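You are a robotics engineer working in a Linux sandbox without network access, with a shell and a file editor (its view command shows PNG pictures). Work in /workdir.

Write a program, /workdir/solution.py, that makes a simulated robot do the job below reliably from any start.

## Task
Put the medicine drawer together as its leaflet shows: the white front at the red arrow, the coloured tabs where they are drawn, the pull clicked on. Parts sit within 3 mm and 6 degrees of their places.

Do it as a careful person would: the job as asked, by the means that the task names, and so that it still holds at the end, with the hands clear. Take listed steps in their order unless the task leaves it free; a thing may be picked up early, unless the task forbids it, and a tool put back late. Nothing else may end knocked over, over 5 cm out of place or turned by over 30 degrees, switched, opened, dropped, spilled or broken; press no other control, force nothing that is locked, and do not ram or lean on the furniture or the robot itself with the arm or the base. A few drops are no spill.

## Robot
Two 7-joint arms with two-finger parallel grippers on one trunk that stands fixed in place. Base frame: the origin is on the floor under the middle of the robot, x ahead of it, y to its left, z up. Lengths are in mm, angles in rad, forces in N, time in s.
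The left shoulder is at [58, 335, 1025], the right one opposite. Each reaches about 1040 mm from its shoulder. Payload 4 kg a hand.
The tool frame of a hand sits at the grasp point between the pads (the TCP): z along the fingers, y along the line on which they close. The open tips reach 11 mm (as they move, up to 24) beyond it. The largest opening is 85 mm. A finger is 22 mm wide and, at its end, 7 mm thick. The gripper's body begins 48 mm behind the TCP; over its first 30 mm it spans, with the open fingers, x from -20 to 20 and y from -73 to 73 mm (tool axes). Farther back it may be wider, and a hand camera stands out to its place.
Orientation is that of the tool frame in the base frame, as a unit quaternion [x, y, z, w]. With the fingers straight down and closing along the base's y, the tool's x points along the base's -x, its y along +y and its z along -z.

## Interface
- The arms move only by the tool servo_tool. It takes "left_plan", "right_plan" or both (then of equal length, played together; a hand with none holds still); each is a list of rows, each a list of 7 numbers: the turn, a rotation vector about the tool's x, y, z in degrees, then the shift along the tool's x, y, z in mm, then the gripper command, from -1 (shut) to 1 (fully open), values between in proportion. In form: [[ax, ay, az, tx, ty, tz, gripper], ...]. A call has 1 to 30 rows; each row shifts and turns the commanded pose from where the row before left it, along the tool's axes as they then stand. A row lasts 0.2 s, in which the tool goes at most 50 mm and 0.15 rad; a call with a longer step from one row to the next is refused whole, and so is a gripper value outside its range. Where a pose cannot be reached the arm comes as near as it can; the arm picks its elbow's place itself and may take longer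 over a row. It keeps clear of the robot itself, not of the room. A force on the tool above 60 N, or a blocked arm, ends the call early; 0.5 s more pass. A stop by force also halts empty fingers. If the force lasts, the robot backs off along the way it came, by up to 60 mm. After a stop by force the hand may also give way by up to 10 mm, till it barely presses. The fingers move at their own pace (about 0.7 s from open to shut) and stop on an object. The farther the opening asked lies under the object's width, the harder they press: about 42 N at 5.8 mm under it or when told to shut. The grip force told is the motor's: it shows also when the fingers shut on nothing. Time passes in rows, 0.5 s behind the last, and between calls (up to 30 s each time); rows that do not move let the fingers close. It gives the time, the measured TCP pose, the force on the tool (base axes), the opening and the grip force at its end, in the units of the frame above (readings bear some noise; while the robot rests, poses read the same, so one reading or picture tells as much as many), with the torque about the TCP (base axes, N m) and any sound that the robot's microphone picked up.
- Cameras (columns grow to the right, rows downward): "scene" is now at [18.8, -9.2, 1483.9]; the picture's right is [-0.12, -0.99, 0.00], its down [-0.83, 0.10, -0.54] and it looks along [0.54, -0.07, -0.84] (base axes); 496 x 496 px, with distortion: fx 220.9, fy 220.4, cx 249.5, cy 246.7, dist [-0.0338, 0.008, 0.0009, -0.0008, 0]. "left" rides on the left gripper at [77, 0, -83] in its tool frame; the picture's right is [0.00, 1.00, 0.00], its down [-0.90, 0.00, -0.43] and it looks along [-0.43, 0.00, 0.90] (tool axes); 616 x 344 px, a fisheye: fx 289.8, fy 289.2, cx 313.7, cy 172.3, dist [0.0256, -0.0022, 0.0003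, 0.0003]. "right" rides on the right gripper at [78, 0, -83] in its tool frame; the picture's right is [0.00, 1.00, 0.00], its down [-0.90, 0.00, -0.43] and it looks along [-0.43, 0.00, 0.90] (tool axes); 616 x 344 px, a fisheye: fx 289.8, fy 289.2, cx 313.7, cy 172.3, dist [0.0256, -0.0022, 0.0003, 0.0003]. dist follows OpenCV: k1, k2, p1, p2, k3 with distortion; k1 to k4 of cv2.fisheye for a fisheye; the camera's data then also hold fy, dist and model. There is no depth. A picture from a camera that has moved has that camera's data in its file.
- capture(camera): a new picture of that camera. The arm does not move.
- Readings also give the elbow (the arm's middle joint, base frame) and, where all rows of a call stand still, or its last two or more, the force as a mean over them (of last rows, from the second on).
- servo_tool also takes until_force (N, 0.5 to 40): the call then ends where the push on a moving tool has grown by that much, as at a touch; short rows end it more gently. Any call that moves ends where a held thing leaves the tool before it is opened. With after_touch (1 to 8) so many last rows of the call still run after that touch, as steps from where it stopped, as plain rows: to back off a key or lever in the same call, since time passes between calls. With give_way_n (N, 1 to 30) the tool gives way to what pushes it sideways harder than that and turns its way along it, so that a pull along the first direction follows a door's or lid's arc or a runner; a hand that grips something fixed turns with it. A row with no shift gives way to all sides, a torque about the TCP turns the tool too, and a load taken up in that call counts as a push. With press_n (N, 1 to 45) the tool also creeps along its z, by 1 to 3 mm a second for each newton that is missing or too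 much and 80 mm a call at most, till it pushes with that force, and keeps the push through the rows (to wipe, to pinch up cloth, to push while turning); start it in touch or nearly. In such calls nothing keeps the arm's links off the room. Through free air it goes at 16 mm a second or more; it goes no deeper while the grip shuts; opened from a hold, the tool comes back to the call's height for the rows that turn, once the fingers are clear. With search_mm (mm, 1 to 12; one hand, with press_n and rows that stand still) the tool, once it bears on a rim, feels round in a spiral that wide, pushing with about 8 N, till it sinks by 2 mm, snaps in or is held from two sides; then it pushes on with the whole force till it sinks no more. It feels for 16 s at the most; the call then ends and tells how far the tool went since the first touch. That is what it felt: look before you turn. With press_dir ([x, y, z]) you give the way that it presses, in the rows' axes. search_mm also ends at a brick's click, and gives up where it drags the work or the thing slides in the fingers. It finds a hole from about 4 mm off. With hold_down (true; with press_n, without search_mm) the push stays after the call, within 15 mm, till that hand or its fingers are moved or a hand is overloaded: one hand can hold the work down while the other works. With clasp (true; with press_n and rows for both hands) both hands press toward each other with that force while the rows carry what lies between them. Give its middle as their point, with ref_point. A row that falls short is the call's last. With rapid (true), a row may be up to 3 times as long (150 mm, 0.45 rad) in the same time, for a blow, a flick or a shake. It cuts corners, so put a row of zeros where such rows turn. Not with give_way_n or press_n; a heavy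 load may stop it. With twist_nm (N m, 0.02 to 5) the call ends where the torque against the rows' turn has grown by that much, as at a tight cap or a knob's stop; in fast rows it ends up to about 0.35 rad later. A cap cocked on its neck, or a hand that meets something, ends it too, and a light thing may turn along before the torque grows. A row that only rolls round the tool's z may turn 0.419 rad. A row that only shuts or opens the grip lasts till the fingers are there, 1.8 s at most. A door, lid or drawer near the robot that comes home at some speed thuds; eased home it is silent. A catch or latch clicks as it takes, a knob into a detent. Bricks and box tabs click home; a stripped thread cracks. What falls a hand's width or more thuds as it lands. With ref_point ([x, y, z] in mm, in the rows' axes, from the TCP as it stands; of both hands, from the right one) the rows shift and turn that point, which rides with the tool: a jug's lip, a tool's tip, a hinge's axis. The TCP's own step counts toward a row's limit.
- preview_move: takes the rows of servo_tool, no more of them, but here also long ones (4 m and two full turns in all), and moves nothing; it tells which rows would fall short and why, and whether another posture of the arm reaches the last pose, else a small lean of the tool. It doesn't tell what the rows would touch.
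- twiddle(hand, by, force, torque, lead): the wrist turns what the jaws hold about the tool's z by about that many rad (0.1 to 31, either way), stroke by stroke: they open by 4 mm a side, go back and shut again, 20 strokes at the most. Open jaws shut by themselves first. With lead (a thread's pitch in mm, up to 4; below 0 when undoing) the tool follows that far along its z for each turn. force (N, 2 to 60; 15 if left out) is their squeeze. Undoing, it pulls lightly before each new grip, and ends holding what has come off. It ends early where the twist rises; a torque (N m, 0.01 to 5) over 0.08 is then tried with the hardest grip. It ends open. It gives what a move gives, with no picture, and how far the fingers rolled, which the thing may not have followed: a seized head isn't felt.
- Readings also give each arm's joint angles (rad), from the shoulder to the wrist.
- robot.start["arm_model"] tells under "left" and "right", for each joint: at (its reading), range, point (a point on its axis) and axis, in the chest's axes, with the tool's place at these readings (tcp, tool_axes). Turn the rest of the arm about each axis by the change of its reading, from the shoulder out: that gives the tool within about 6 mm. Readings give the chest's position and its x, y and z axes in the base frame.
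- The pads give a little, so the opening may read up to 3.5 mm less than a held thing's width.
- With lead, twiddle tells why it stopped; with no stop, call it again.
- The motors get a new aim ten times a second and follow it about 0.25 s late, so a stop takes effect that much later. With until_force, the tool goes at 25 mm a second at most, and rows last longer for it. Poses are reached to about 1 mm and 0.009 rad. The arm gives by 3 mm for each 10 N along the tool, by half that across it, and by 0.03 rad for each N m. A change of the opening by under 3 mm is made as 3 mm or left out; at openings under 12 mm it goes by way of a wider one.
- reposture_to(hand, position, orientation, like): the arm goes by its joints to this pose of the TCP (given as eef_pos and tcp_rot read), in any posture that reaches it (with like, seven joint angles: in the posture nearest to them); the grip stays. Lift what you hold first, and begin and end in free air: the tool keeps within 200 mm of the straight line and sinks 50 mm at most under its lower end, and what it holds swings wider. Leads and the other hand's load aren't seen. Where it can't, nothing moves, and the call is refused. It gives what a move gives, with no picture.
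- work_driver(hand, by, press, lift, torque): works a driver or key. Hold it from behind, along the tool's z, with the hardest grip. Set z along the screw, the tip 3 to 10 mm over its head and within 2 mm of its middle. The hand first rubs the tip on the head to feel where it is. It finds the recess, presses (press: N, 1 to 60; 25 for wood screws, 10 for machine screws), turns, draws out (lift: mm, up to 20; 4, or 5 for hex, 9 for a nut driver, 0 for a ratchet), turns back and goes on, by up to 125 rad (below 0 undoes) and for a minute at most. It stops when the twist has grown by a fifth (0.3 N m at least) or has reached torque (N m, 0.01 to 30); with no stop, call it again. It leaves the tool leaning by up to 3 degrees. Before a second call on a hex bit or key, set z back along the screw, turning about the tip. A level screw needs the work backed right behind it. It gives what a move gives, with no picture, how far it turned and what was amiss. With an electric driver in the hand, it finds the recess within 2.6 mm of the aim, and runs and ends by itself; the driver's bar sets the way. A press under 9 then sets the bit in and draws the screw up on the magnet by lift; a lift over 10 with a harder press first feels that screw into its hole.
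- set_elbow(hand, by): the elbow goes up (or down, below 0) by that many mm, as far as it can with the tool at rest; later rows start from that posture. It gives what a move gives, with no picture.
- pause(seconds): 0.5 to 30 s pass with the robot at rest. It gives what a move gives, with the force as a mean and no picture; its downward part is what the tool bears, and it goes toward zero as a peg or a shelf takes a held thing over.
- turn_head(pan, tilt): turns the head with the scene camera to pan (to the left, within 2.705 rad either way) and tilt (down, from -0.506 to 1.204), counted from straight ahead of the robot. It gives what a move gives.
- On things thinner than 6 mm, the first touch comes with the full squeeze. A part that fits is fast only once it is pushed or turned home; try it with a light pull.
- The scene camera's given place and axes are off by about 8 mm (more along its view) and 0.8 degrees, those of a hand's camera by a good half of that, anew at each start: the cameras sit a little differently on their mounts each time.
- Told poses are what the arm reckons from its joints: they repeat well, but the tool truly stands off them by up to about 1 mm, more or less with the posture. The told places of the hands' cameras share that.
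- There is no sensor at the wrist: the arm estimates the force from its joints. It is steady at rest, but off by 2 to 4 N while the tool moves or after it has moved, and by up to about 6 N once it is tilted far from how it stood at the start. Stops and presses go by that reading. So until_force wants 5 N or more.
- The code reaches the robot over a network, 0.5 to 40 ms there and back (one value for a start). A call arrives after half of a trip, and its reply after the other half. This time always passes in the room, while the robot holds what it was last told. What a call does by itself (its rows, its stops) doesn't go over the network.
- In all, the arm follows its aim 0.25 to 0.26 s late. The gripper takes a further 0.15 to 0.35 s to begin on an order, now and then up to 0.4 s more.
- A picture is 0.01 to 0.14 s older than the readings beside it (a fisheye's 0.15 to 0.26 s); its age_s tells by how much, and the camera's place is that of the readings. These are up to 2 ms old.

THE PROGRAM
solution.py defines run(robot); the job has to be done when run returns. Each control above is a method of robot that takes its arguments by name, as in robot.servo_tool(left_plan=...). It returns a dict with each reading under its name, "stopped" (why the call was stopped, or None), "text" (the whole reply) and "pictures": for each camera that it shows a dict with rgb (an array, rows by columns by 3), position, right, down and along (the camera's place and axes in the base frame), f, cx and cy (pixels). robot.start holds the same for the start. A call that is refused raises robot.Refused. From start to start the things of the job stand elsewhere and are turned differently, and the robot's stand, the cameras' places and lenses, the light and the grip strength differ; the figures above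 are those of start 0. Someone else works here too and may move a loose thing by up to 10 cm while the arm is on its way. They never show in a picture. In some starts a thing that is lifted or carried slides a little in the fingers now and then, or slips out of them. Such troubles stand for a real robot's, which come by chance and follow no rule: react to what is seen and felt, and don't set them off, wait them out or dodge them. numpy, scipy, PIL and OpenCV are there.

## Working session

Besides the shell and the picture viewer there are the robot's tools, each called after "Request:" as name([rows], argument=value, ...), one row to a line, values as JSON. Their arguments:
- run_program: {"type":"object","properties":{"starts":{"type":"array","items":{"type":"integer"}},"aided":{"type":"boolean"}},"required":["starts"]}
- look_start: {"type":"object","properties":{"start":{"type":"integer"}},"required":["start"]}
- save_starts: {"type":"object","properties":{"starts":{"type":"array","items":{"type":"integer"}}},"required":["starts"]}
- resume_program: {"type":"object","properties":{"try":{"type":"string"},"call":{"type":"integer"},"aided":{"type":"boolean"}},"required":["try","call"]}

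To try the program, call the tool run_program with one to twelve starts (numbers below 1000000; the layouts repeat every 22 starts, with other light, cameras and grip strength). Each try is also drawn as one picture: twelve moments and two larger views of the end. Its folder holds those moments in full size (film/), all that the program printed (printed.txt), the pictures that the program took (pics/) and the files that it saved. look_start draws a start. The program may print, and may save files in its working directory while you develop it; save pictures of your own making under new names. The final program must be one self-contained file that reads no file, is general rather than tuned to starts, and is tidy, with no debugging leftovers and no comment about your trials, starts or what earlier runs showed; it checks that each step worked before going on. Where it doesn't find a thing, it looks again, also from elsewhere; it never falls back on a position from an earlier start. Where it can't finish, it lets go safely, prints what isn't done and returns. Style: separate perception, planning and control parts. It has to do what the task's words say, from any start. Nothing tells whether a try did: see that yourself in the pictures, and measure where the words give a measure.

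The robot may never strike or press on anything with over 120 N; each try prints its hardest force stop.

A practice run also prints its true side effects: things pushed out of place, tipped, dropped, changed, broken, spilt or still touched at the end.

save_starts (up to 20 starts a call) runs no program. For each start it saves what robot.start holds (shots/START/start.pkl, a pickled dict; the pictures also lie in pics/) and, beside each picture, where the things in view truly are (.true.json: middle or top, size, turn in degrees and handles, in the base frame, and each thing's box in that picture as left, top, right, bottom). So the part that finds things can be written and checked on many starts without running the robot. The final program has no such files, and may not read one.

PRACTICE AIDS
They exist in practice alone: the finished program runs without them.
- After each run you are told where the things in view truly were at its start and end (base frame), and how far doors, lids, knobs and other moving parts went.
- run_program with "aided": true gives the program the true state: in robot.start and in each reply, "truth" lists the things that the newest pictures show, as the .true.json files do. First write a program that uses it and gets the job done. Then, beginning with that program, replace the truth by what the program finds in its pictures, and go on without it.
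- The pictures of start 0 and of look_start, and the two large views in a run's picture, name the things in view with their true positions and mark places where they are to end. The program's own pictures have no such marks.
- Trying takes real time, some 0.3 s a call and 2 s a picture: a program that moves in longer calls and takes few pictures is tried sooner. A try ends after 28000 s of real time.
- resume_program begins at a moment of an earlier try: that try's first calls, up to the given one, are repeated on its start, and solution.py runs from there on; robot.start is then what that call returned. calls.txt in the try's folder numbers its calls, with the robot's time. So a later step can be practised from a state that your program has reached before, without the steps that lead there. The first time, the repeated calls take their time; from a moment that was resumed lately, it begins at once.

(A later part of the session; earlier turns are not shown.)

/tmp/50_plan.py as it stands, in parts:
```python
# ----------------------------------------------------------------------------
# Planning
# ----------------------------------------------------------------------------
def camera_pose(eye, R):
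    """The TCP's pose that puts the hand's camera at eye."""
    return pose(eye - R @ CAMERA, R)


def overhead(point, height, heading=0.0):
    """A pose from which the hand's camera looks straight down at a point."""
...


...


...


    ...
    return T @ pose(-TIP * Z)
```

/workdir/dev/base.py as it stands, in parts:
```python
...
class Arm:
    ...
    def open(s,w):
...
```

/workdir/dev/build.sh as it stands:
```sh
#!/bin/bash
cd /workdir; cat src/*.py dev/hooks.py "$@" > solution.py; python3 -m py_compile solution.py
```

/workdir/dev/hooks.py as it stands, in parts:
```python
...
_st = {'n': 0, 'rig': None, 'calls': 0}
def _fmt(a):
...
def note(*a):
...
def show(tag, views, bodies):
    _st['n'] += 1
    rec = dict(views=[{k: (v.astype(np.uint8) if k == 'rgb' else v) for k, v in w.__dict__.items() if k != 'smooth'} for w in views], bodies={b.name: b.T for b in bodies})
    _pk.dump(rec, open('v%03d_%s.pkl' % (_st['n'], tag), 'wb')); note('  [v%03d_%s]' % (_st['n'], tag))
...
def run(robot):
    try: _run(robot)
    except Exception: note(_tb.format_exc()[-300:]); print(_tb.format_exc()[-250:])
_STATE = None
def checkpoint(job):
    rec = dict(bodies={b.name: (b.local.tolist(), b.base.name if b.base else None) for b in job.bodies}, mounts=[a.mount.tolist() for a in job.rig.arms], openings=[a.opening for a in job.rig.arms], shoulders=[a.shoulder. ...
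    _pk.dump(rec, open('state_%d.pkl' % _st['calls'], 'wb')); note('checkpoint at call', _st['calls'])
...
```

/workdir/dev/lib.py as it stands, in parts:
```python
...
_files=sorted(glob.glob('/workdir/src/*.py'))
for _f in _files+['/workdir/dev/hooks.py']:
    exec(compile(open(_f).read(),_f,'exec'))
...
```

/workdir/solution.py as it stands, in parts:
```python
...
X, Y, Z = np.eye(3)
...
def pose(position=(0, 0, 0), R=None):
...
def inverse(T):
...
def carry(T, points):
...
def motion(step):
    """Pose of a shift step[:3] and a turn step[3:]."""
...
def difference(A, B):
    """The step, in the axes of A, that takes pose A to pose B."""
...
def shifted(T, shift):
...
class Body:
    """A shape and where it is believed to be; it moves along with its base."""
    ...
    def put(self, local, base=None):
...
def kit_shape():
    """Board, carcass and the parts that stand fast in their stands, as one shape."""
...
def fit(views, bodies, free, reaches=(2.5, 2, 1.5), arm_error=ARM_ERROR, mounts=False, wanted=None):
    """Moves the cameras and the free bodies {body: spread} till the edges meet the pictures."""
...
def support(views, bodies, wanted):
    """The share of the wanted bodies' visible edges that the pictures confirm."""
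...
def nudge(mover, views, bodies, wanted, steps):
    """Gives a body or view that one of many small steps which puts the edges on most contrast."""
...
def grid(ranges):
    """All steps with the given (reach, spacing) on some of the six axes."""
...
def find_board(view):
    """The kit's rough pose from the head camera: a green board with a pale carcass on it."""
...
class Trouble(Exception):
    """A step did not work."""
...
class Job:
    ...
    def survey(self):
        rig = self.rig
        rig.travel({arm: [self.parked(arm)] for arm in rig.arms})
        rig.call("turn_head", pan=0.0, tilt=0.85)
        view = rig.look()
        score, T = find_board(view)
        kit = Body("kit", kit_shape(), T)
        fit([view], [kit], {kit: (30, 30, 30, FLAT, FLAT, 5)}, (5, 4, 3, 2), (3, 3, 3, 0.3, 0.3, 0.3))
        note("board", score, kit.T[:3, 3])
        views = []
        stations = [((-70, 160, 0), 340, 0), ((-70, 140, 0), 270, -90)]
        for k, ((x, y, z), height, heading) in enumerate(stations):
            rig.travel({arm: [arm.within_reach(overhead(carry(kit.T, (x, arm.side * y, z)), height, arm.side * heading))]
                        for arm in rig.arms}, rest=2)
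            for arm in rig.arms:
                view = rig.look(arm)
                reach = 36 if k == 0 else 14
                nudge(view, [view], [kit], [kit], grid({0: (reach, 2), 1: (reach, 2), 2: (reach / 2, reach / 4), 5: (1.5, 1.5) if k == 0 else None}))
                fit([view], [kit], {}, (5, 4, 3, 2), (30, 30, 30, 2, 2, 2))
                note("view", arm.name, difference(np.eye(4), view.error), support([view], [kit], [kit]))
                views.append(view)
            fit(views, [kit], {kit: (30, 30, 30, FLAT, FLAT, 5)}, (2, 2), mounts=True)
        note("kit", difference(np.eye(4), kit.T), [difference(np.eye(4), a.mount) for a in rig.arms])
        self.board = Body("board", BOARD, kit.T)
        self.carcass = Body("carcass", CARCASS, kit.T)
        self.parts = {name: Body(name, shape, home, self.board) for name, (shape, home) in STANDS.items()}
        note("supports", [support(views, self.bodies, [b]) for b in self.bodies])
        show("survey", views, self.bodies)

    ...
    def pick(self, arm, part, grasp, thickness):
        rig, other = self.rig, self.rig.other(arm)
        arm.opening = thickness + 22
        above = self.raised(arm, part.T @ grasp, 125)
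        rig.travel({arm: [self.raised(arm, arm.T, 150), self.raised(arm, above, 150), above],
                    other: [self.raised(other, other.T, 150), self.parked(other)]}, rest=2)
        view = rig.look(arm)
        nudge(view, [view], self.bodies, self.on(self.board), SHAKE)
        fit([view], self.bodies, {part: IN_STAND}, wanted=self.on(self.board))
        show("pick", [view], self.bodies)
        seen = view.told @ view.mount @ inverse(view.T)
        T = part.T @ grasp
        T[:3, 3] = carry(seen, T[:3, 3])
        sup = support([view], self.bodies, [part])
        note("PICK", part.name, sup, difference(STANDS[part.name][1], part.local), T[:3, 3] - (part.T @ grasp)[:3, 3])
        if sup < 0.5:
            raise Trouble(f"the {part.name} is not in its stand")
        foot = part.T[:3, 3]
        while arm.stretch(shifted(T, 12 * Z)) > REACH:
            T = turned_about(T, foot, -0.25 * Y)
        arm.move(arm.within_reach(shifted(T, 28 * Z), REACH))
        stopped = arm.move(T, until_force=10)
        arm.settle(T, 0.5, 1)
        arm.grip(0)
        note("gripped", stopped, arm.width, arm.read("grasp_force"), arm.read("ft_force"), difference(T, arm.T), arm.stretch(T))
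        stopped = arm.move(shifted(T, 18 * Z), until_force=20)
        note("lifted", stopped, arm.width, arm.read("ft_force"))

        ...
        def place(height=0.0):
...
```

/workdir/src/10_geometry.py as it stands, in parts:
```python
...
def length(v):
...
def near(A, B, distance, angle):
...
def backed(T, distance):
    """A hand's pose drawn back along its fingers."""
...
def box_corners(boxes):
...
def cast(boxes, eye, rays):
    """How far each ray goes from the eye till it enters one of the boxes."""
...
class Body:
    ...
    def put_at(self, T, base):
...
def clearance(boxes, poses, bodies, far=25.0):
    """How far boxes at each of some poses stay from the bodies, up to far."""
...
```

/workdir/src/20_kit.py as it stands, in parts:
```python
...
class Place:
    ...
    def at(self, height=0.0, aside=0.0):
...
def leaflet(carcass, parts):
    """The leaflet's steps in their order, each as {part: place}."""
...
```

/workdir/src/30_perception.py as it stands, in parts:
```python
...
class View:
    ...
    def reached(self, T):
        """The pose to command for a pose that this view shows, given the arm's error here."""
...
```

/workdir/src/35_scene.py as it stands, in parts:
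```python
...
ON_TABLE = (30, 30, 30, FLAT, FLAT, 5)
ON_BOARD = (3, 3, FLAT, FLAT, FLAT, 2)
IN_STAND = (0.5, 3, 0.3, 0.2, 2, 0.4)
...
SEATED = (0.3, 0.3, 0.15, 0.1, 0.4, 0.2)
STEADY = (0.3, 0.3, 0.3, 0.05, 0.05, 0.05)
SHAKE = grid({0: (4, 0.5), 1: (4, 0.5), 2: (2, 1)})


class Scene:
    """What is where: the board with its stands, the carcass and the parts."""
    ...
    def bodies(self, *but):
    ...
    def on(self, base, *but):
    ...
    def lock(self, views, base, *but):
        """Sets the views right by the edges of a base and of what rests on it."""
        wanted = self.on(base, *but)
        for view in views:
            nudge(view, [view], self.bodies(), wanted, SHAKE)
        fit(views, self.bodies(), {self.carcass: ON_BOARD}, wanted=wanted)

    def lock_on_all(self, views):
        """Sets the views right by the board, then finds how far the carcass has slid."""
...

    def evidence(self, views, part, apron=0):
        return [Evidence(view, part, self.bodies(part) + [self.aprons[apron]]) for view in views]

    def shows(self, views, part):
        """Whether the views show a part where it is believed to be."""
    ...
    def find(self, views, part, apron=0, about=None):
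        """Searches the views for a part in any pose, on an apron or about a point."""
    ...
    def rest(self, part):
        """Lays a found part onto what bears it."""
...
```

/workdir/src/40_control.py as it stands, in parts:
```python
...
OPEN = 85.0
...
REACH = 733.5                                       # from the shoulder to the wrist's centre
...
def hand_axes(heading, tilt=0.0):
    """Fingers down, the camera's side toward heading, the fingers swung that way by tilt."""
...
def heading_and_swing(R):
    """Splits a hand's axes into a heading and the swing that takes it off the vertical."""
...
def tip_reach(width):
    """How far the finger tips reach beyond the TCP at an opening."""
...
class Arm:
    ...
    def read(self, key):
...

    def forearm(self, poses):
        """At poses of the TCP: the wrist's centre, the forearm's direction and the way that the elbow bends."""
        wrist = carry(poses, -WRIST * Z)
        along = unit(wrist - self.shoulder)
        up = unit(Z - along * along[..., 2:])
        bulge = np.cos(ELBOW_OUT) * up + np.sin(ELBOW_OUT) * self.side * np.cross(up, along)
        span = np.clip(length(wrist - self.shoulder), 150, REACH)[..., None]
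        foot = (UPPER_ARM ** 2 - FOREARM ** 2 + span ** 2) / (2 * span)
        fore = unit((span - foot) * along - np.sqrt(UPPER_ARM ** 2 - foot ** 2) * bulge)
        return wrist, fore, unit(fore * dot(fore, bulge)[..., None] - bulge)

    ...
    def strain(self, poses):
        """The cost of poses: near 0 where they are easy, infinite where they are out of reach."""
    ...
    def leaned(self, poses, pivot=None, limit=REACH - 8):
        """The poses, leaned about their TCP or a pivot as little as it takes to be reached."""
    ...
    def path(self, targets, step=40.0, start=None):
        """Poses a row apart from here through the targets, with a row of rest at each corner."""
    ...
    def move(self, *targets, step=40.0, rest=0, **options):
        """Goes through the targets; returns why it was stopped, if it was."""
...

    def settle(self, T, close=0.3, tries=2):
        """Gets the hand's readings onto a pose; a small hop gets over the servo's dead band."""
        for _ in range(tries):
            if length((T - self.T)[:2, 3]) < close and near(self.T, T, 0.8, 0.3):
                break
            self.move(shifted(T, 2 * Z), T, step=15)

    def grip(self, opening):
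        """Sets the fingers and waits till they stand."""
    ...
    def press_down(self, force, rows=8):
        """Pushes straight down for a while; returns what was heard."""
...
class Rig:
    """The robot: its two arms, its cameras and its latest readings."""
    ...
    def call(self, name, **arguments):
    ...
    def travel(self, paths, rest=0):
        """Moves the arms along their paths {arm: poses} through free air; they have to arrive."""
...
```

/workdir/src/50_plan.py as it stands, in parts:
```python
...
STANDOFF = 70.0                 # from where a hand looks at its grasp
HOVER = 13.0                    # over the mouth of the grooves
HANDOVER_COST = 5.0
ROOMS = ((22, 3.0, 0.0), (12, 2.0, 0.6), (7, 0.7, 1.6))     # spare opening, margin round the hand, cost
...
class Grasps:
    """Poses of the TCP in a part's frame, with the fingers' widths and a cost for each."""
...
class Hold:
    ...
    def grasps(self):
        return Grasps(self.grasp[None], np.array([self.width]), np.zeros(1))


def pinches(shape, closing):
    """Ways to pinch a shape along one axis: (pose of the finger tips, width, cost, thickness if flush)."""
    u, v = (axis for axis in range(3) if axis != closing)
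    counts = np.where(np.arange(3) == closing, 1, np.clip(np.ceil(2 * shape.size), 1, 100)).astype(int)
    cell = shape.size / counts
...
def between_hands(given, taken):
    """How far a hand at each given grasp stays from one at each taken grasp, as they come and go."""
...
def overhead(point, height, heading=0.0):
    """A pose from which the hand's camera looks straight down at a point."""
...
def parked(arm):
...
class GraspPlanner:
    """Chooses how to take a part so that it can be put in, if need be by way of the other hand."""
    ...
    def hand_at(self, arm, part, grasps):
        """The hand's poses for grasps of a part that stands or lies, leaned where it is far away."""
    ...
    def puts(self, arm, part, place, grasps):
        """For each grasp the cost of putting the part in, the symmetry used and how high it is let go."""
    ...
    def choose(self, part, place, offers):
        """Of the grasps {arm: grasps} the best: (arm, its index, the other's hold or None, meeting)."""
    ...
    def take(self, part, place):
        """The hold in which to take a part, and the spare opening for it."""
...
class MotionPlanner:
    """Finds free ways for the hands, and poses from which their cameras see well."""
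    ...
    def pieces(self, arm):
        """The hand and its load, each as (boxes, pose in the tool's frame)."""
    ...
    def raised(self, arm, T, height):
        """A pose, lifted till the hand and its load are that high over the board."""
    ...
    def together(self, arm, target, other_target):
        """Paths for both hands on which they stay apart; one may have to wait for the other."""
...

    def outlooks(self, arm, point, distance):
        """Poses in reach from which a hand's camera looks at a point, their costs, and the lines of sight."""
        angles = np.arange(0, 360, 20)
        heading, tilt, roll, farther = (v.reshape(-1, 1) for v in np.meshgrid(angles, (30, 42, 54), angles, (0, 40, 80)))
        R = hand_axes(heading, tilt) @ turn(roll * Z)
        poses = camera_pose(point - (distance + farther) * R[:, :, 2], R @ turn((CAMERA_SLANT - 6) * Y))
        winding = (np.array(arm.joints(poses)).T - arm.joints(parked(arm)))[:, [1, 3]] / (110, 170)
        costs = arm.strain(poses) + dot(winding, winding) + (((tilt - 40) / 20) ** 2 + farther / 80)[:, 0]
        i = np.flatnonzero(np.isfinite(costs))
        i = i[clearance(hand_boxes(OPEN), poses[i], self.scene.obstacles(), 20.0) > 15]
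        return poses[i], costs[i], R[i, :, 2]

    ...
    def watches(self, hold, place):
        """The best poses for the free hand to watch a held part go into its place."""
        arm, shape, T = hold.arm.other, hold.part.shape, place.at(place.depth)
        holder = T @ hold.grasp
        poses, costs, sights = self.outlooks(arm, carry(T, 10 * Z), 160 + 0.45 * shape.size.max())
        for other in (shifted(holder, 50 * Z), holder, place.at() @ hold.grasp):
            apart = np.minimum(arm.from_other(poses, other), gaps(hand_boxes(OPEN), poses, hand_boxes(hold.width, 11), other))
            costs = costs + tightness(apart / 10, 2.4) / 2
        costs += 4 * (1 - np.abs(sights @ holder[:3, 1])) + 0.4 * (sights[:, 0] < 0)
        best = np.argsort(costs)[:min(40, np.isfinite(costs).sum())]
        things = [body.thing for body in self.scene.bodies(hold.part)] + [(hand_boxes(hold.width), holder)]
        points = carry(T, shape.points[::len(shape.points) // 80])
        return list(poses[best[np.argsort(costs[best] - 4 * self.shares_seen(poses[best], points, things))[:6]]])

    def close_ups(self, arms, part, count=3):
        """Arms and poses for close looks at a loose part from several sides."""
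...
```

```bash
cd /workdir && python3 - <<'EOF'
def sub(f,a,b):
    s=open(f).read(); assert s.count(a)==1,(f,a,s.count(a)); open(f,'w').write(s.replace(a,b))
P='src/50_plan.py'
sub(P,"+ farther / 80)[:, 0]","+ farther / 45)[:, 0]")
sub(P,"160 + 0.45 * shape.size.max())","160 + 0.4 * shape.size.max())")
sub(P,"""    def outlooks(self, arm, point, distance):""","""    def free_spot(self, hold):
        \"\"\"The hand's pose that lays its part on the most open spot of the board.\"\"\"
        arm, board = hold.arm, self.scene.board
        T = arm.T @ inverse(hold.grasp)
        corners = carry(T, box_corners(hold.part.shape.outline)[0])
        foot = np.r_[corners.mean(0)[:2], corners[:, 2].min()]
        spots = carry(board.T, grid({0: (140, 10), 1: (280, 10)})[:, :3] + (-10, 0, 1))
        poses = shifted(arm.T, spots - foot)
        others = self.scene.bodies(hold.part, board)
        room = np.min([clearance(boxes, poses @ local, others, 40.0) for boxes, local in self.pieces(arm)], axis=0)
        return poses[(arm.strain(poses) - room / 10 + length(spots - foot) / 500).argmin()]

    def outlooks(self, arm, point, distance):""")
S='src/35_scene.py'
sub(S,"""SHAKE = grid({0: (4, 0.5), 1: (4, 0.5), 2: (2, 1)})
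""","""RESTING = (0.5, 0.5, 0.5, 0.7, 0.7, 0.7)
PUT_IN = (0.5, 1.0, 2, 1, 1, 0.5)
BETWEEN_PADS = (2, 1, 2, 1, 2, 1)
SHAKE = grid({0: (4, 0.5), 1: (4, 0.5), 2: (2, 1)})
SLIDES = grid({0: (7.2, 0.8), 1: (1.6, 0.8), 2: (7.2, 0.8), 4: (6, 1.2)})
""")
sub(S,"""    def evidence(self, views, part, apron=0):""","""    def confirm(self, view, part):
        \"\"\"Sets a view right and tells whether it shows a part where it was.\"\"\"
        self.lock([view], self.board)
        spread = RESTING if part in self.strayed else IN_STAND
        fit([view], self.bodies(), {part: spread}, wanted=self.on(self.board) + [part])
        return self.shows([view], part)

    def in_fingers(self, views, part, tips):
        \"\"\"Measures a held part, which may have slid or tipped about the finger tips; returns its edge support.\"\"\"
        local, results = inverse(tips) @ part.T, []
        for step in np.r_[np.zeros((1, 6)), grid({3: (12, 12), 4: (24, 12)}), grid({0: (12, 12), 2: (12, 12)})]:
            pads = Body("pads", None, tips @ motion(step))
            part.put(local, pads)
            nudge(pads, views, self.bodies(), [part], SLIDES)
            fit(views, self.bodies(), {pads: BETWEEN_PADS}, (2.5, 2, 1.5), wanted=self.bodies())
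            results.append((support(views, self.bodies(), [part]), part.T))
            if results[-1][0] > 0.62:
                break
        note("in fingers", [r[0] for r in results])
        edges, T = max(results, key=lambda result: result[0])
        part.put(T)
        return edges

    def in_place(self, views, part, place, heights):
        \"\"\"Measures a part that was let go at about one of some heights over its place; returns its edge support.\"\"\"
        results = []
        for height in heights:
            part.put(place.local @ pose(height * Z), place.base)
            nudge(part, views, self.bodies(), [part], grid({1: (2, 1), 2: (2.5, 0.5)}))
            fit(views, self.bodies(), {part: PUT_IN}, wanted=self.on(self.carcass))
            results.append((support(views, self.bodies(), [part]), part.local))
        note("in place", [r[0] for r in results])
        edges, local = max(results, key=lambda result: result[0])
        part.put(local, place.base)
        return edges

    def evidence(self, views, part, apron=0):""")
EOF
cat > src/60_task.py <<'EOF'
# ----------------------------------------------------------------------------
# The job
# ----------------------------------------------------------------------------
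# From where the hands' cameras overlook the board: x, y toward the hand's own side, height, heading.
STATIONS = ((-70, 160, 340, 0), (-70, 140, 270, -90))
WIDER_STATIONS = ((-60, 330, 380, 0), (30, 230, 340, -45))
CLEAR = 88.0                    # over the board, fingers are clear of the drawer
ENTRY = 2.0                     # over the mouth of the grooves, a part is lined up
TRIES = 5


def miss(part, place):
    """How far a part is from its place: (mm, degrees)."""
    step = difference(place.at() @ pose(part.shape.middle), part.T @ pose(part.shape.middle))
    return length(step[:3]), length(step[3:])


class Job:
    """Puts the drawer together, step by step."""

    def __init__(self, robot):
        self.rig = Rig(robot)
        self.holds = {}
        self.scene = self.grasps = self.motion = None

    def set_up(self, T):
        self.scene = Scene(T)
        self.grasps = GraspPlanner(self.scene, self.rig.arms)
        self.motion = MotionPlanner(self.scene, self.holds)

    # -- moving and looking

    def go(self, arm, target, *other_targets):
        """Takes a hand to a pose, and the other to the first of its poses to which there is a way."""
        for other_target in other_targets or [parked(arm.other)]:
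            paths = self.motion.together(arm, target, other_target)
            if paths:
                return self.rig.travel(paths, rest=2)
        raise Trouble(f"there is no free way for the {arm.name} hand")

    def rise(self, arm):
        """Draws a hand straight up till it is clear of the drawer."""
        arm.move(self.motion.raised(arm, arm.T, CLEAR), step=20, rest=2)

    def park(self):
        self.go(self.rig.left, parked(self.rig.left))

    def look(self, *arms):
        for hold in self.holds.values():
            hold.part.put(hold.arm.T @ inverse(hold.grasp))
        return [self.rig.look(arm) for arm in arms]

    def overlook(self, station):
        """Views of the board's halves from both hands."""
        x, y, height, heading = station
        for arm in self.rig.arms:
            arm.opening = OPEN
        self.go(self.rig.left, *(
            arm.leaned(overhead(carry(self.scene.board.T, (x, arm.side * y, 0)), height, arm.side * heading))
            for arm in self.rig.arms))
        return self.look(*self.rig.arms)

    # -- finding things

    def sight_board(self):
        """The kit as one body, roughly placed by the head's camera."""
        self.rig.travel({arm: arm.path([parked(arm)]) for arm in self.rig.arms})
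        for pan, tilt in ((0.0, 0.85), (0.5, 0.85), (-0.5, 0.85), (0.0, 0.5)):
            self.rig.call("turn_head", pan=pan, tilt=tilt)
            view = self.rig.look()
            score, T = find_board(view)
            note("board", score, T[:3, 3])
            if score > 0.35:
                kit = Body("kit", kit_shape(), T)
                fit([view], [kit], {kit: ON_TABLE}, (5, 4, 3, 2), (3, 3, 3, 0.3, 0.3, 0.3))
                return kit
        raise Trouble("the kit's board is not to be seen")

    def survey(self):
        """Finds the board and the parts on it, and how the cameras sit on the hands."""
        kit, views = self.sight_board(), []
        self.set_up(kit.T)
        for station, reach in zip(STATIONS, (36, 14)):
            for view in self.overlook(station):
                nudge(view, [view], [kit], [kit], grid({0: (reach, 2), 1: (reach, 2), 2: (reach / 2, reach / 4), 5: (1.5, 1.5)}))
                fit([view], [kit], {}, (5, 4, 3, 2), (30, 30, 30, 2, 2, 2))
                views.append(view)
            fit(views, [kit], {kit: ON_TABLE}, (2, 2), mounts=True)
            self.set_up(kit.T)
        note("kit", difference(np.eye(4), kit.T), [difference(np.eye(4), a.mount) for a in self.rig.arms])
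        if support(views, [kit], [kit]) < 0.45:
            raise Trouble("the kit does not look as expected")
        self.scene.lock_on_all(views)
        self.scene.missing.update([part for part in self.scene.parts.values() if not self.scene.shows(views, part)])
        for part in list(self.scene.missing):
            self.scene.find(views, part)
        show("survey", views, self.scene.bodies())

    def search(self, part):
        """Looks for a part on the board, then also round it."""
        views = []
        for apron, stations in enumerate((STATIONS, WIDER_STATIONS)):
            views += [view for station in stations for view in self.overlook(station)]
            self.scene.lock_on_all(views)
            show("search", views, self.scene.bodies())
            if self.scene.find(views, part, apron):
                return
        raise Trouble(f"the {part.name} is not to be found")

    def inspect(self, part):
        """Looks closely from several sides how a loose part lies."""
        views = []
        for arm, T in self.motion.close_ups(self.rig.arms, part):
            arm.opening = OPEN
            if self.motion.together(arm, T, parked(arm.other)):
                self.go(arm, T)
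                views += self.look(arm)
        self.scene.missing.add(part)
        self.scene.lock(views, self.scene.board)
        show("close", views, self.scene.bodies() + [part])
        if len(views) < 2 or not self.scene.find(views, part, 1, about=part.middle):
            raise Trouble(f"the {part.name} is not where it seemed to be")
        self.scene.rest(part)

    def measure(self, hold, base):
        """Measures with both cameras how a held part stands to a base, and corrects the hold by that."""
        arm, part = hold.arm, hold.part
        views = self.look(arm, arm.other)
        self.scene.lock(views, base)
        edges = self.scene.in_fingers(views, part, backed(arm.T, -tip_reach(hold.width)))
        drawer = self.scene.on(self.scene.carcass)
        if base in drawer:
            fit(views, self.scene.bodies(), {**dict.fromkeys(drawer, SEATED), base: ON_BOARD, part: RESTING},
                (2, 1.5), wanted=drawer + [part])
        note("measure", [support([v], self.scene.bodies(), [part]) for v in views], difference(arm.T @ inverse(hold.grasp), part.T), "base", [support([v], self.scene.bodies(), self.scene.on(base)) for v in views])
        show("held", views, self.scene.bodies())
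        if edges < 0.35:
            raise Trouble(f"the {part.name} is not to be seen in the fingers")
        hold.grasp = inverse(part.T) @ arm.T
        return views

    # -- taking and passing on

    def pinch(self, hold, T):
        """Takes an open hand along its fingers to T and shuts it on the part."""
        arm, start, opening = hold.arm, hold.arm.T, hold.arm.opening
        arm.move(arm.leaned(backed(T, 28), limit=REACH), step=25)
        stopped = arm.move(T, until_force=10)
        if near(arm.T, T, 3, 2):
            arm.settle(T, 0.5, 1)
            arm.grip(0)
            note("gripped", stopped, arm.width, hold.width, arm.read("ft_force"), difference(T, arm.T))
            if arm.holds(hold.width):
                self.holds[arm] = hold
                return
            arm.grip(opening)
        arm.move(start, step=20)
        raise Trouble(f"the fingers did not get hold of the {hold.part.name}")

    def pick(self, part, place):
        """Takes a part from where it stands or lies."""
        hold, spare = self.grasps.take(part, place)
        arm = hold.arm
        note("PICK", part.name, describe(hold), spare)
        arm.opening = min(hold.width + spare, OPEN)
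        self.go(arm, arm.leaned(backed(self.grasps.hand_at(arm, part, hold.grasps)[0], STANDOFF)))
        view, = self.look(arm)
        there = self.scene.confirm(view, part)
        show("pick", [view], self.scene.bodies())
        if not there:
            raise Trouble(f"the {part.name} is no longer where it was")
        T = view.reached(self.grasps.hand_at(arm, part, hold.grasps)[0])
        T = backed(T, -0.7 if hold.depth < 4.5 else 0.0)
        self.pinch(hold, T)
        hold.grasp = inverse(view.reached(part.T)) @ arm.T
        if arm.move(arm.leaned(shifted(arm.T, 22 * Z), limit=REACH), until_force=20):
            raise Trouble(f"the {part.name} is caught on something")
        return hold

    def hand_over(self, hold, taken, meeting):
        """Passes a part to the other hand; returns the hold in which it is then."""
        giver, taker, part = hold.arm, taken.arm, hold.part
        note("HANDOVER", describe(hold), describe(taken), meeting[:3, 3])
        taker.opening = min(taken.width + 14, OPEN)
        self.go(giver, meeting @ hold.grasp, backed(meeting @ taken.grasp, STANDOFF))
        views = self.measure(hold, self.scene.board)
        if not near(part.T, meeting, 12, 8) or between_hands(hold.grasps, taken.grasps)[0, 0] < 1.5:
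            return hold
        self.pinch(taken, views[1].reached(part.T @ taken.grasp))
        giver.grip(hold.width + 11)
        del self.holds[giver]
        giver.move(backed(giver.T, STANDOFF), step=20)
        return taken

    def let_go(self, hold):
        hold.arm.grip(hold.width + 11)
        del self.holds[hold.arm]
        self.rise(hold.arm)

    def lay_down(self, hold):
        """Lays a held part on a free spot of the board."""
        T = self.motion.free_spot(hold)
        self.go(hold.arm, shifted(T, 20 * Z))
        hold.arm.move(shifted(T, -10 * Z), until_force=6)
        self.let_go(hold)

    # -- putting in

    def line_up(self, hold, place, offset):
        """Brings a held part over the mouth of its grooves, measuring till it is nearly there."""
        for _ in range(3):
            hold.arm.settle(place.at(place.depth + ENTRY, place.aside) @ hold.grasp, rest=2)
            self.measure(hold, self.scene.carcass)
            note("miss", difference(place.at(place.depth + ENTRY, place.aside), hold.part.T))
            if near(place.at(place.depth + ENTRY, place.aside), hold.part.T, 2.0, 1.5):
                break
        hold.arm.settle(place.at(place.depth + ENTRY) @ pose(offset) @ hold.grasp)

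    def lower(self, hold, place, short):
        """Lowers a lined up part by feel; returns how high over its seat it got."""
        arm, start = hold.arm, hold.arm.T
        if not arm.move(shifted(start, -(ENTRY + 5) * Z), step=1.0, until_force=6):
            arm.move(shifted(start, -(place.depth + ENTRY - (short or -3)) * Z), until_force=10)
        height = difference(place.at(), arm.T @ inverse(hold.grasp))[2]
        note("lowered", difference(place.at(), arm.T @ inverse(hold.grasp)), arm.read("ft_force"))
        if place.clicks and height < place.depth - 4:
            self.click(arm)
            height = difference(place.at(), arm.T @ inverse(hold.grasp))[2]
        return height

    def click(self, arm):
        """Presses down, harder and harder, till something snaps in."""
        self.rig.heard = ""
        for force in (15, 25, 35, 45):
            arm.press_down(force)
            note("press", force, arm.read("ft_force"), arm.T[:3, 3])
            if "snap" in self.rig.heard:
                self.clicked = True
                return

    def insert(self, hold, place):
        """Puts a held part in and lets go; returns False if it turns out to be held unfit for that."""
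        arm, part = hold.arm, hold.part
        _, symmetry, _ = self.grasps.puts(arm, part, place, hold.grasps)
        hold.grasp = part.shape.symmetries[symmetry[0]] @ hold.grasp
        self.go(arm, place.at(place.depth + HOVER, place.aside) @ hold.grasp, *self.motion.watches(hold, place))
        self.measure(hold, self.scene.carcass)
        for offset in ((0, 0, 0), (0, 0, 0), (0.6, 0, 0), (-0.6, 0, 0), (0, 0.6, 0), (0, -0.6, 0)):
            cost, symmetry, short = (v[0] for v in self.grasps.puts(arm, part, place, hold.grasps))
            if np.isinf(cost) or symmetry:
                return False
            self.line_up(hold, place, offset)
            height = self.lower(hold, place, short)
            if height < short + 3:
                self.let_go(hold)
                self.see_home(arm, part, place, height)
                return True
            arm.move(place.at(place.depth + ENTRY + 2) @ hold.grasp, step=15)
        raise Trouble(f"the {part.name} does not go in")

    def see_home(self, arm, part, place, height):
        """Checks a part that was let go at a height over its seat, and pushes it down if it stands high."""
        for _ in range(3):
            part.put(place.local, place.base)
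            views = self.look(arm, arm.other)
            self.scene.lock(views, self.scene.carcass, part)
            edges = self.scene.in_place(views, part, place, np.arange(0, max(height, 0) + 2.5, 4))
            height = difference(place.at(), part.T)[2]
            note("SEATED", part.name, edges, difference(place.at(), part.T))
            show("done", views, self.scene.bodies())
            if edges < 0.35:
                break
            if height < 1.3:
                return
            self.push_down(arm, part, place)
        raise Trouble(f"the {part.name} does not sit in its place")

    def push_down(self, arm, part, place):
        """Pushes a part that stands high down with the shut fingers."""
        above = arm.T
        arm.grip(0)
        top = part.T[:3, 3] + (part.shape.high[2] - cast(part.shape.boxes, part.shape.high[2] * Z + (0, 3, 1), -Z[None])[0] + 1) * Z
        T = arm.leaned(pose(top + tip_reach(0) * Z, hand_axes(heading_and_swing(above[:3, :3])[0])), top)
        arm.move(shifted(T, (above - T)[2, 3] * Z), shifted(T, 6 * Z))
        arm.move(shifted(T, -(difference(place.at(), part.T)[2] + 2) * Z), step=2, until_force=12)
        if place.clicks:
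            self.click(arm)
        self.rise(arm)
        arm.move(above, rest=2)

    # -- the whole

    def fit_in(self, part, place):
        """Finds a part, takes it and puts it in."""
        if part in self.scene.missing:
            self.search(part)
        if part in self.scene.strayed:
            self.inspect(part)
        hold = self.pick(part, place)
        for _ in range(6):
            _, _, taken, meeting = self.grasps.choose(part, place, {hold.arm: hold.grasps})
            if taken:
                hold = self.hand_over(hold, taken, meeting)
            elif self.insert(hold, place):
                return
        raise Trouble(f"the {part.name} could not be brought into a good hold")

    def free_hands(self, part):
        """After a mishap: lays down what is still held and counts the part as missing."""
        for arm, hold in list(self.holds.items()):
            if not arm.holds(hold.width):
                del self.holds[arm]
        self.scene.missing.add(part)
        for hold in list(self.holds.values()):
            self.lay_down(hold)

    def do_step(self, step):
        """Puts in the parts {part: place} of one step; one that gives trouble is tried again after the others."""
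        waiting = [(part, 1) for part in step]
        while waiting:
            part, count = waiting.pop(0)
            if part.base is step[part].base:
                continue
            try:
                self.fit_in(part, step[part])
            except Trouble as trouble:
                print(f"Try {count} for the {part.name}: {trouble}.")
                note("TROUBLE", trouble)
                self.free_hands(part)
                part.put_at(part.T, self.scene.board)
                if count == TRIES:
                    raise
                waiting.insert(len(waiting) if isinstance(trouble, NoGrasp) else 0, (part, count + 1))
            checkpoint(self)

    def assemble(self):
        for step in leaflet(self.scene.carcass, self.scene.parts):
            self.do_step(step)


def run(robot):
    job = Job(robot)
    try:
        if not restore(job): job.survey()
        job.assemble()
        job.park()
        print("The drawer is put together.")
    except Trouble as trouble:
        print(f"Not finished: {trouble}.")
EOF
python3 - <<'EOF'
def sub(f,a,b):
    s=open(f).read(); assert s.count(a)==1,(f,a,s.count(a)); open(f,'w').write(s.replace(a,b))
C='/workdir/src/40_control.py'
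sub(C,'''    def settle(self, T, close=0.3, tries=2):
        """Gets the hand's readings onto a pose; a small hop gets over the servo's dead band."""
        for _ in range(tries):
            if length((T - self.T)[:2, 3]) < close and near(self.T, T, 0.8, 0.3):
                break
            self.move(shifted(T, 2 * Z), T, step=15)
''','''    def settle(self, T, close=0.3, tries=2, rest=0):
        """Gets the hand's readings onto a pose; a small hop gets over the servo's dead band."""
        for _ in range(tries):
            if length((T - self.T)[:2, 3]) < close and near(self.T, T, 0.8, 0.3):
                break
            self.move(shifted(T, 2 * Z), T, step=15, rest=rest)
''')
sub(C,'''    def forearm(self, poses):''','''    def holds(self, width):
        """Whether the shut fingers have something about that wide between them."""
        return self.opening == 0 and abs(self.width - width) < min(0.5 * width, 4.0)

    def forearm(self, poses):''')
sub('/workdir/src/50_plan.py','''        return Grasps(self.grasp[None], np.array([self.width]), np.zeros(1))
''','''        return Grasps(self.grasp[None], np.array([self.width]), np.zeros(1))

    @property
    def depth(self):
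        """How far the part reaches in between the fingers."""
        return tip_reach(self.width) - carry(inverse(self.grasp), self.part.shape.points)[:, 2].min()
''')
H='/workdir/dev/hooks.py'
s=open(H).read(); i=s.index('def checkpoint')
s=s[:i]+'''def describe(h):
    g=h.grasp; return '%s w%.1f tip%s z%s x%s'%(h.arm.name[0],h.width,_fmt(carry(g,tip_reach(h.width)*Z).round(0)),_fmt(g[:3,2]),_fmt(g[:3,0].round(1)))
def checkpoint(job):
    S = job.scene; B = [S.board, S.carcass, *S.parts.values()]
    rec = dict(bodies={b.name: (b.local.tolist(), b.base.name if b.base else None) if not b.base or b.base in B else (b.T.tolist(), None) for b in B}, missing=[b.name for b in S.missing], strayed=[b.name for b in S.strayed], mounts=[a.mount.tolist() for a in job.rig.arms], openings=[a.opening for a in job.rig.arms], arm_model=job.rig.readings['arm_model'])
    _pk.dump(rec, open('state_%d.pkl' % _st['calls'], 'wb')); note('checkpoint at call', _st['calls'])
def restore(job):
    if _STATE is None: return False
    job.set_up(np.array(_STATE['bodies']['board'][0])); S = job.scene
    B = {b.name: b for b in [S.board, S.carcass, *S.parts.values()]}
    for n, (l, b) in _STATE['bodies'].items(): B[n].put(np.array(l), B.get(b))
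    S.missing.update(B[n] for n in _STATE['missing']); S.strayed.update(B[n] for n in _STATE['strayed'])
    for a, m, o in zip(job.rig.arms, _STATE['mounts'], _STATE['openings']): a.mount[:] = m; a.opening = o
    return True
'''
s=s.replace("note(_tb.format_exc()[-300:]); print(_tb.format_exc()[-250:])","open('log.txt','a').write(_tb.format_exc()[-1200:]); print(_tb.format_exc()[-200:])")
s=s.replace("bodies={b.name: b.T for b in bodies})","bodies={b.name: b.T for b in bodies if b.name != 'fixture'})")
open(H,'w').write(s)
EOF
dev/build.sh; wc -l solution.py
```

```text
1978 solution.py
```

```bash
cd /workdir && python3 - <<'EOF'
def sub(f,a,b):
    s=open(f).read(); assert s.count(a)==1,(f,a,s.count(a)); open(f,'w').write(s.replace(a,b))
S='src/35_scene.py'
sub(S,'''    def in_fingers(self, views, part, tips):
        """Measures a held part, which may have slid or tipped about the finger tips; returns its edge support."""
        local, results = inverse(tips) @ part.T, []
''','''    def in_fingers(self, views, part, tips, base):
        """Measures against a base a part that may have slid or tipped between the tips; returns its edge support."""
        self.lock(views, base)
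        local, wanted, results = inverse(tips) @ part.T, self.on(base) + [part], []
''')
sub(S,'''(2.5, 2, 1.5), wanted=self.bodies())
            results.append((support(views, self.bodies(), [part]), part.T))''','''wanted=wanted)
            results.append((support(views, self.bodies(), [part]), part.T))''')
sub(S,'''        part.put(T)
        return edges

    def in_place''','''        part.put(T)
        free = {**dict.fromkeys(self.on(self.carcass), SEATED), self.carcass: ON_BOARD, part: RESTING}
        fit(views, self.bodies(), free, (2, 1.5), wanted=wanted)
        return edges

    def in_place''')
sub('src/60_task.py','''        self.scene.lock(views, base)
        edges = self.scene.in_fingers(views, part, backed(arm.T, -tip_reach(hold.width)))
        drawer = self.scene.on(self.scene.carcass)
        if base in drawer:
            fit(views, self.scene.bodies(), {**dict.fromkeys(drawer, SEATED), base: ON_BOARD, part: RESTING},
                (2, 1.5), wanted=drawer + [part])
''','''        edges = self.scene.in_fingers(views, part, backed(arm.T, -tip_reach(hold.width)), base)
''')
EOF
dev/build.sh
```

```text
(no output)
```

Request:
run_program(starts=[3,7])

```text
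start 3: the program ran to its end; ended at 215 s after 91 calls; force stops 0; side effects: none; picture: runs/020_start3/film.png
truly, at the start (base frame, mm): drawer front middle [560.0, 225.0, 786.0], turned -90.0 degrees; drawer back middle [620.0, 225.0, 776.0], turned 90.0 degrees; long divider middle [680.0, -115.0, 774.0], turned 0.0 degrees; short divider middle [680.0, 225.0, 774.0], turned -90.0 degrees; red index tab middle [680.0, -180.0, 775.0], turned -90.0 degrees; short divider middle [800.0, 225.0, 774.0], turned -90.0 degrees; yellow index tab middle [740.0, -180.0, 775.0], turned -90.0 degrees; short divider middle [740.0, 225.0, 774.0], turned -90.0 degrees; blue index tab middle [800.0, -180.0, 775.0], turned -90.0 degrees; name plate middle [670.0, -248.0, 769.0], turned -90.0 degrees; teal pull middle [580.0, -205.0, 779.0], turned -90.0 degrees; folded green t-shirt middle [661.0, -425.0, 771.0], turned -89.0 degrees; medicine drawer carcass middle [690.0, 20.0, 778.0], turned -90.0 degrees; drawer parts board middle [680.0, 20.0, 760.0], turned -90.0 degrees; folded green t-shirt middle [660.0, -434.0, 750.0], turned -91.0 degrees
truly, at the end (base frame, mm): drawer front middle [560.0, 225.0, 786.0], turned -90.0 degrees; drawer back middle [538.0, -28.0, 776.0], turned 90.0 degrees; long divider middle [680.0, -115.0, 774.0], turned 0.0 degrees; short divider middle [680.0, 225.0, 774.0], turned -90.0 degrees; red index tab middle [680.0, -180.0, 775.0], turned -90.0 degrees; short divider middle [800.0, 225.0, 774.0], turned -90.0 degrees; yellow index tab middle [740.0, -180.0, 775.0], turned -90.0 degrees; short divider middle [740.0, 225.0, 774.0], turned -90.0 degrees; blue index tab middle [800.0, -180.0, 775.0], turned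 -90.0 degrees; name plate middle [670.0, -248.0, 769.0], turned -90.0 degrees; teal pull middle [580.0, -205.0, 779.0], turned -90.0 degrees; medicine drawer carcass middle [690.0, 20.0, 778.0], turned -90.0 degrees; drawer parts board middle [680.0, 20.0, 760.0], turned -90.0 degrees; folded green t-shirt middle [661.0, -425.0, 771.0], turned -89.0 degrees; folded green t-shirt middle [660.0, -434.0, 750.0], turned -91.0 degrees
Try 1 for the back: there is no way to hold the back.
Try 2 for the back: the back is not where it seemed to be.
Try 3 for the back: the back is not where it seemed to be.
Try 4 for the back: the back is not where it seemed to be.
Try 5 for the back: the back is not where it seemed to be.
Not finished: the back is not where it seemed to be.

start 7: the program ran to its end; ended at 430 s after 284 calls; force stops 0; side effects: none; picture: runs/020_start7/film.png
truly, at the start (base frame, mm): drawer front middle [560.0, 225.0, 786.0], turned -90.0 degrees; drawer back middle [620.0, 225.0, 776.0], turned 90.0 degrees; long divider middle [680.0, -115.0, 774.0], turned 0.0 degrees; short divider middle [680.0, 225.0, 774.0], turned -90.0 degrees; red index tab middle [680.0, -180.0, 775.0], turned -90.0 degrees; short divider middle [800.0, 225.0, 774.0], turned -90.0 degrees; yellow index tab middle [740.0, -180.0, 775.0], turned -90.0 degrees; short divider middle [740.0, 225.0, 774.0], turned -90.0 degrees; blue index tab middle [800.0, -180.0, 775.0], turned -90.0 degrees; name plate middle [670.0, -248.0, 769.0], turned -90.0 degrees; teal pull middle [580.0, -205.0, 779.0], turned -90.0 degrees; medicine drawer carcass middle [690.0, 20.0, 778.0], turned -90.0 degrees; drawer parts board middle [680.0, 20.0, 760.0], turned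 -90.0 degrees; folded green t-shirt middle [661.0, -425.0, 771.0], turned -89.0 degrees; folded green t-shirt middle [660.0, -434.0, 750.0], turned -91.0 degrees; plaster pack middle [565.0, 420.0, 748.0], turned -87.0 degrees
truly, at the end (base frame, mm): drawer front middle [591.0, 19.0, 791.0], turned -90.0 degrees; drawer back middle [792.0, 18.0, 781.0], turned 90.0 degrees; long divider middle [692.0, 19.0, 779.0], turned 0.0 degrees; short divider middle [742.0, 19.0, 779.0], turned -90.0 degrees; red index tab middle [642.0, 55.0, 804.0], turned -89.0 degrees; short divider middle [642.0, 19.0, 779.0], turned -90.0 degrees; yellow index tab middle [691.0, -17.0, 804.0], turned -91.0 degrees; short divider middle [692.0, 19.0, 779.0], turned -90.0 degrees; blue index tab middle [742.0, 55.0, 804.0], turned -91.0 degrees; name plate middle [582.0, 18.0, 809.0], turned -90.0 degrees; teal pull middle [581.0, 19.0, 806.0], turned -90.0 degrees; medicine drawer carcass middle [692.0, 19.0, 778.0], turned -90.0 degrees; drawer parts board middle [680.0, 20.0, 760.0], turned -90.0 degrees; gauze pack middle [640.0, 415.0, 748.0], turned -94.0 degrees; plaster pack middle [565.0, 420.0, 748.0], turned -87.0 degrees; medicine drawer leaflet middle [1013.0, 116.0, 873.0], turned -93.0 degrees
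Not finished: there is no free way for the left hand.
```

```bash
cd /workdir && head -40 runs/020_start3/log.txt | cut -c1-210
```

```text
   6.0 board 0.69 [692.00 2.00 750.00]
  15.9 kit [690.04 19.81 741.93 -0.00 0.00 -0.05] [[-3.09 -2.32 0.64 0.18 -0.19 -0.26] [-0.83 4.31 -0.56 0.05 0.18 -0.12]]
  15.9 shows back 0.93 1.00
  15.9 shows front 0.88 1.00
  15.9 shows long divider 0.89 1.00
  15.9 shows first short divider 0.95 1.00
  15.9 shows second short divider 0.91 1.00
  15.9 shows third short divider 0.93 1.00
  15.9 shows red tab 0.78 1.00
  15.9 shows yellow tab 0.95 1.00
  15.9 shows blue tab 0.83 1.00
  15.9 shows pull 0.44 0.97
  15.9 shows name plate 0.90 1.00
  15.9   [v001_survey]
  15.9 plans [3.21 4.68]
  15.9 PICK back l w8.0 tip[0.00 38.00 40.00] z[0.00 -0.71 -0.71] x[0.00 -0.70 0.70] 22.00
  23.6 shows back 0.97 1.00
  23.6   [v002_pick]
  28.9 gripped None 8.20 8.00 [0.90 0.70 -0.10] [-1.04 0.10 -0.58 -0.10 0.38 -0.01]
  30.3 plans [inf 9.34]
  30.3 HANDOVER l w8.0 tip[-0.00 39.00 39.00] z[-0.00 -0.71 -0.70] x[0.00 -0.70 0.70] r w8.0 tip[0.00 -27.00 50.00] z[0.00 0.87 -0.50] x[0.00 0.50 0.90] [593.65 -3.11 907.97]
  33.4 in fingers [0.95]
  33.4 measure [0.90 0.98] [0.81 5.51 0.84 -0.45 0.26 0.11] base [0.78 0.83]
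  33.4   [v003_held]
  38.5 gripped None 8.20 8.00 [3.20 -0.30 2.40] [-0.12 -0.10 0.36 -0.22 -0.27 -0.01]
  41.1 plans [2.04]
  44.5 in fingers [0.74]
  44.5 measure [0.89 0.67] [0.70 -5.55 1.74 -0.01 -0.74 -0.15] base [0.86 0.57]
  44.5   [v004_held]
  44.5 plans [inf 8.19]
  44.5 HANDOVER r w8.0 tip[-0.00 -22.00 48.00] z[-0.01 0.87 -0.50] x[0.00 0.50 0.90] l w8.0 tip[0.00 38.00 40.00] z[0.00 -0.71 -0.71] x[0.00 -0.70 0.70] [593.77 -3.19 907.95]
  49.0 in fingers [0.92]
  49.0 measure [0.88 0.95] [0.48 1.32 -4.84 0.95 0.40 0.27] base [0.87 0.78]
  49.0   [v005_held]
  55.2 gripped None 8.20 8.00 [2.40 0.40 -3.20] [0.46 -0.43 -0.81 0.18 -0.44 0.15]
  57.9 plans [1.75]
  61.4 in fingers [0.76]
  61.4 measure [0.75 0.77] [2.16 3.17 -2.26 3.44 -0.36 0.10] base [0.96 0.81]
  61.4   [v006_held]
  61.4 plans [inf inf inf]
```

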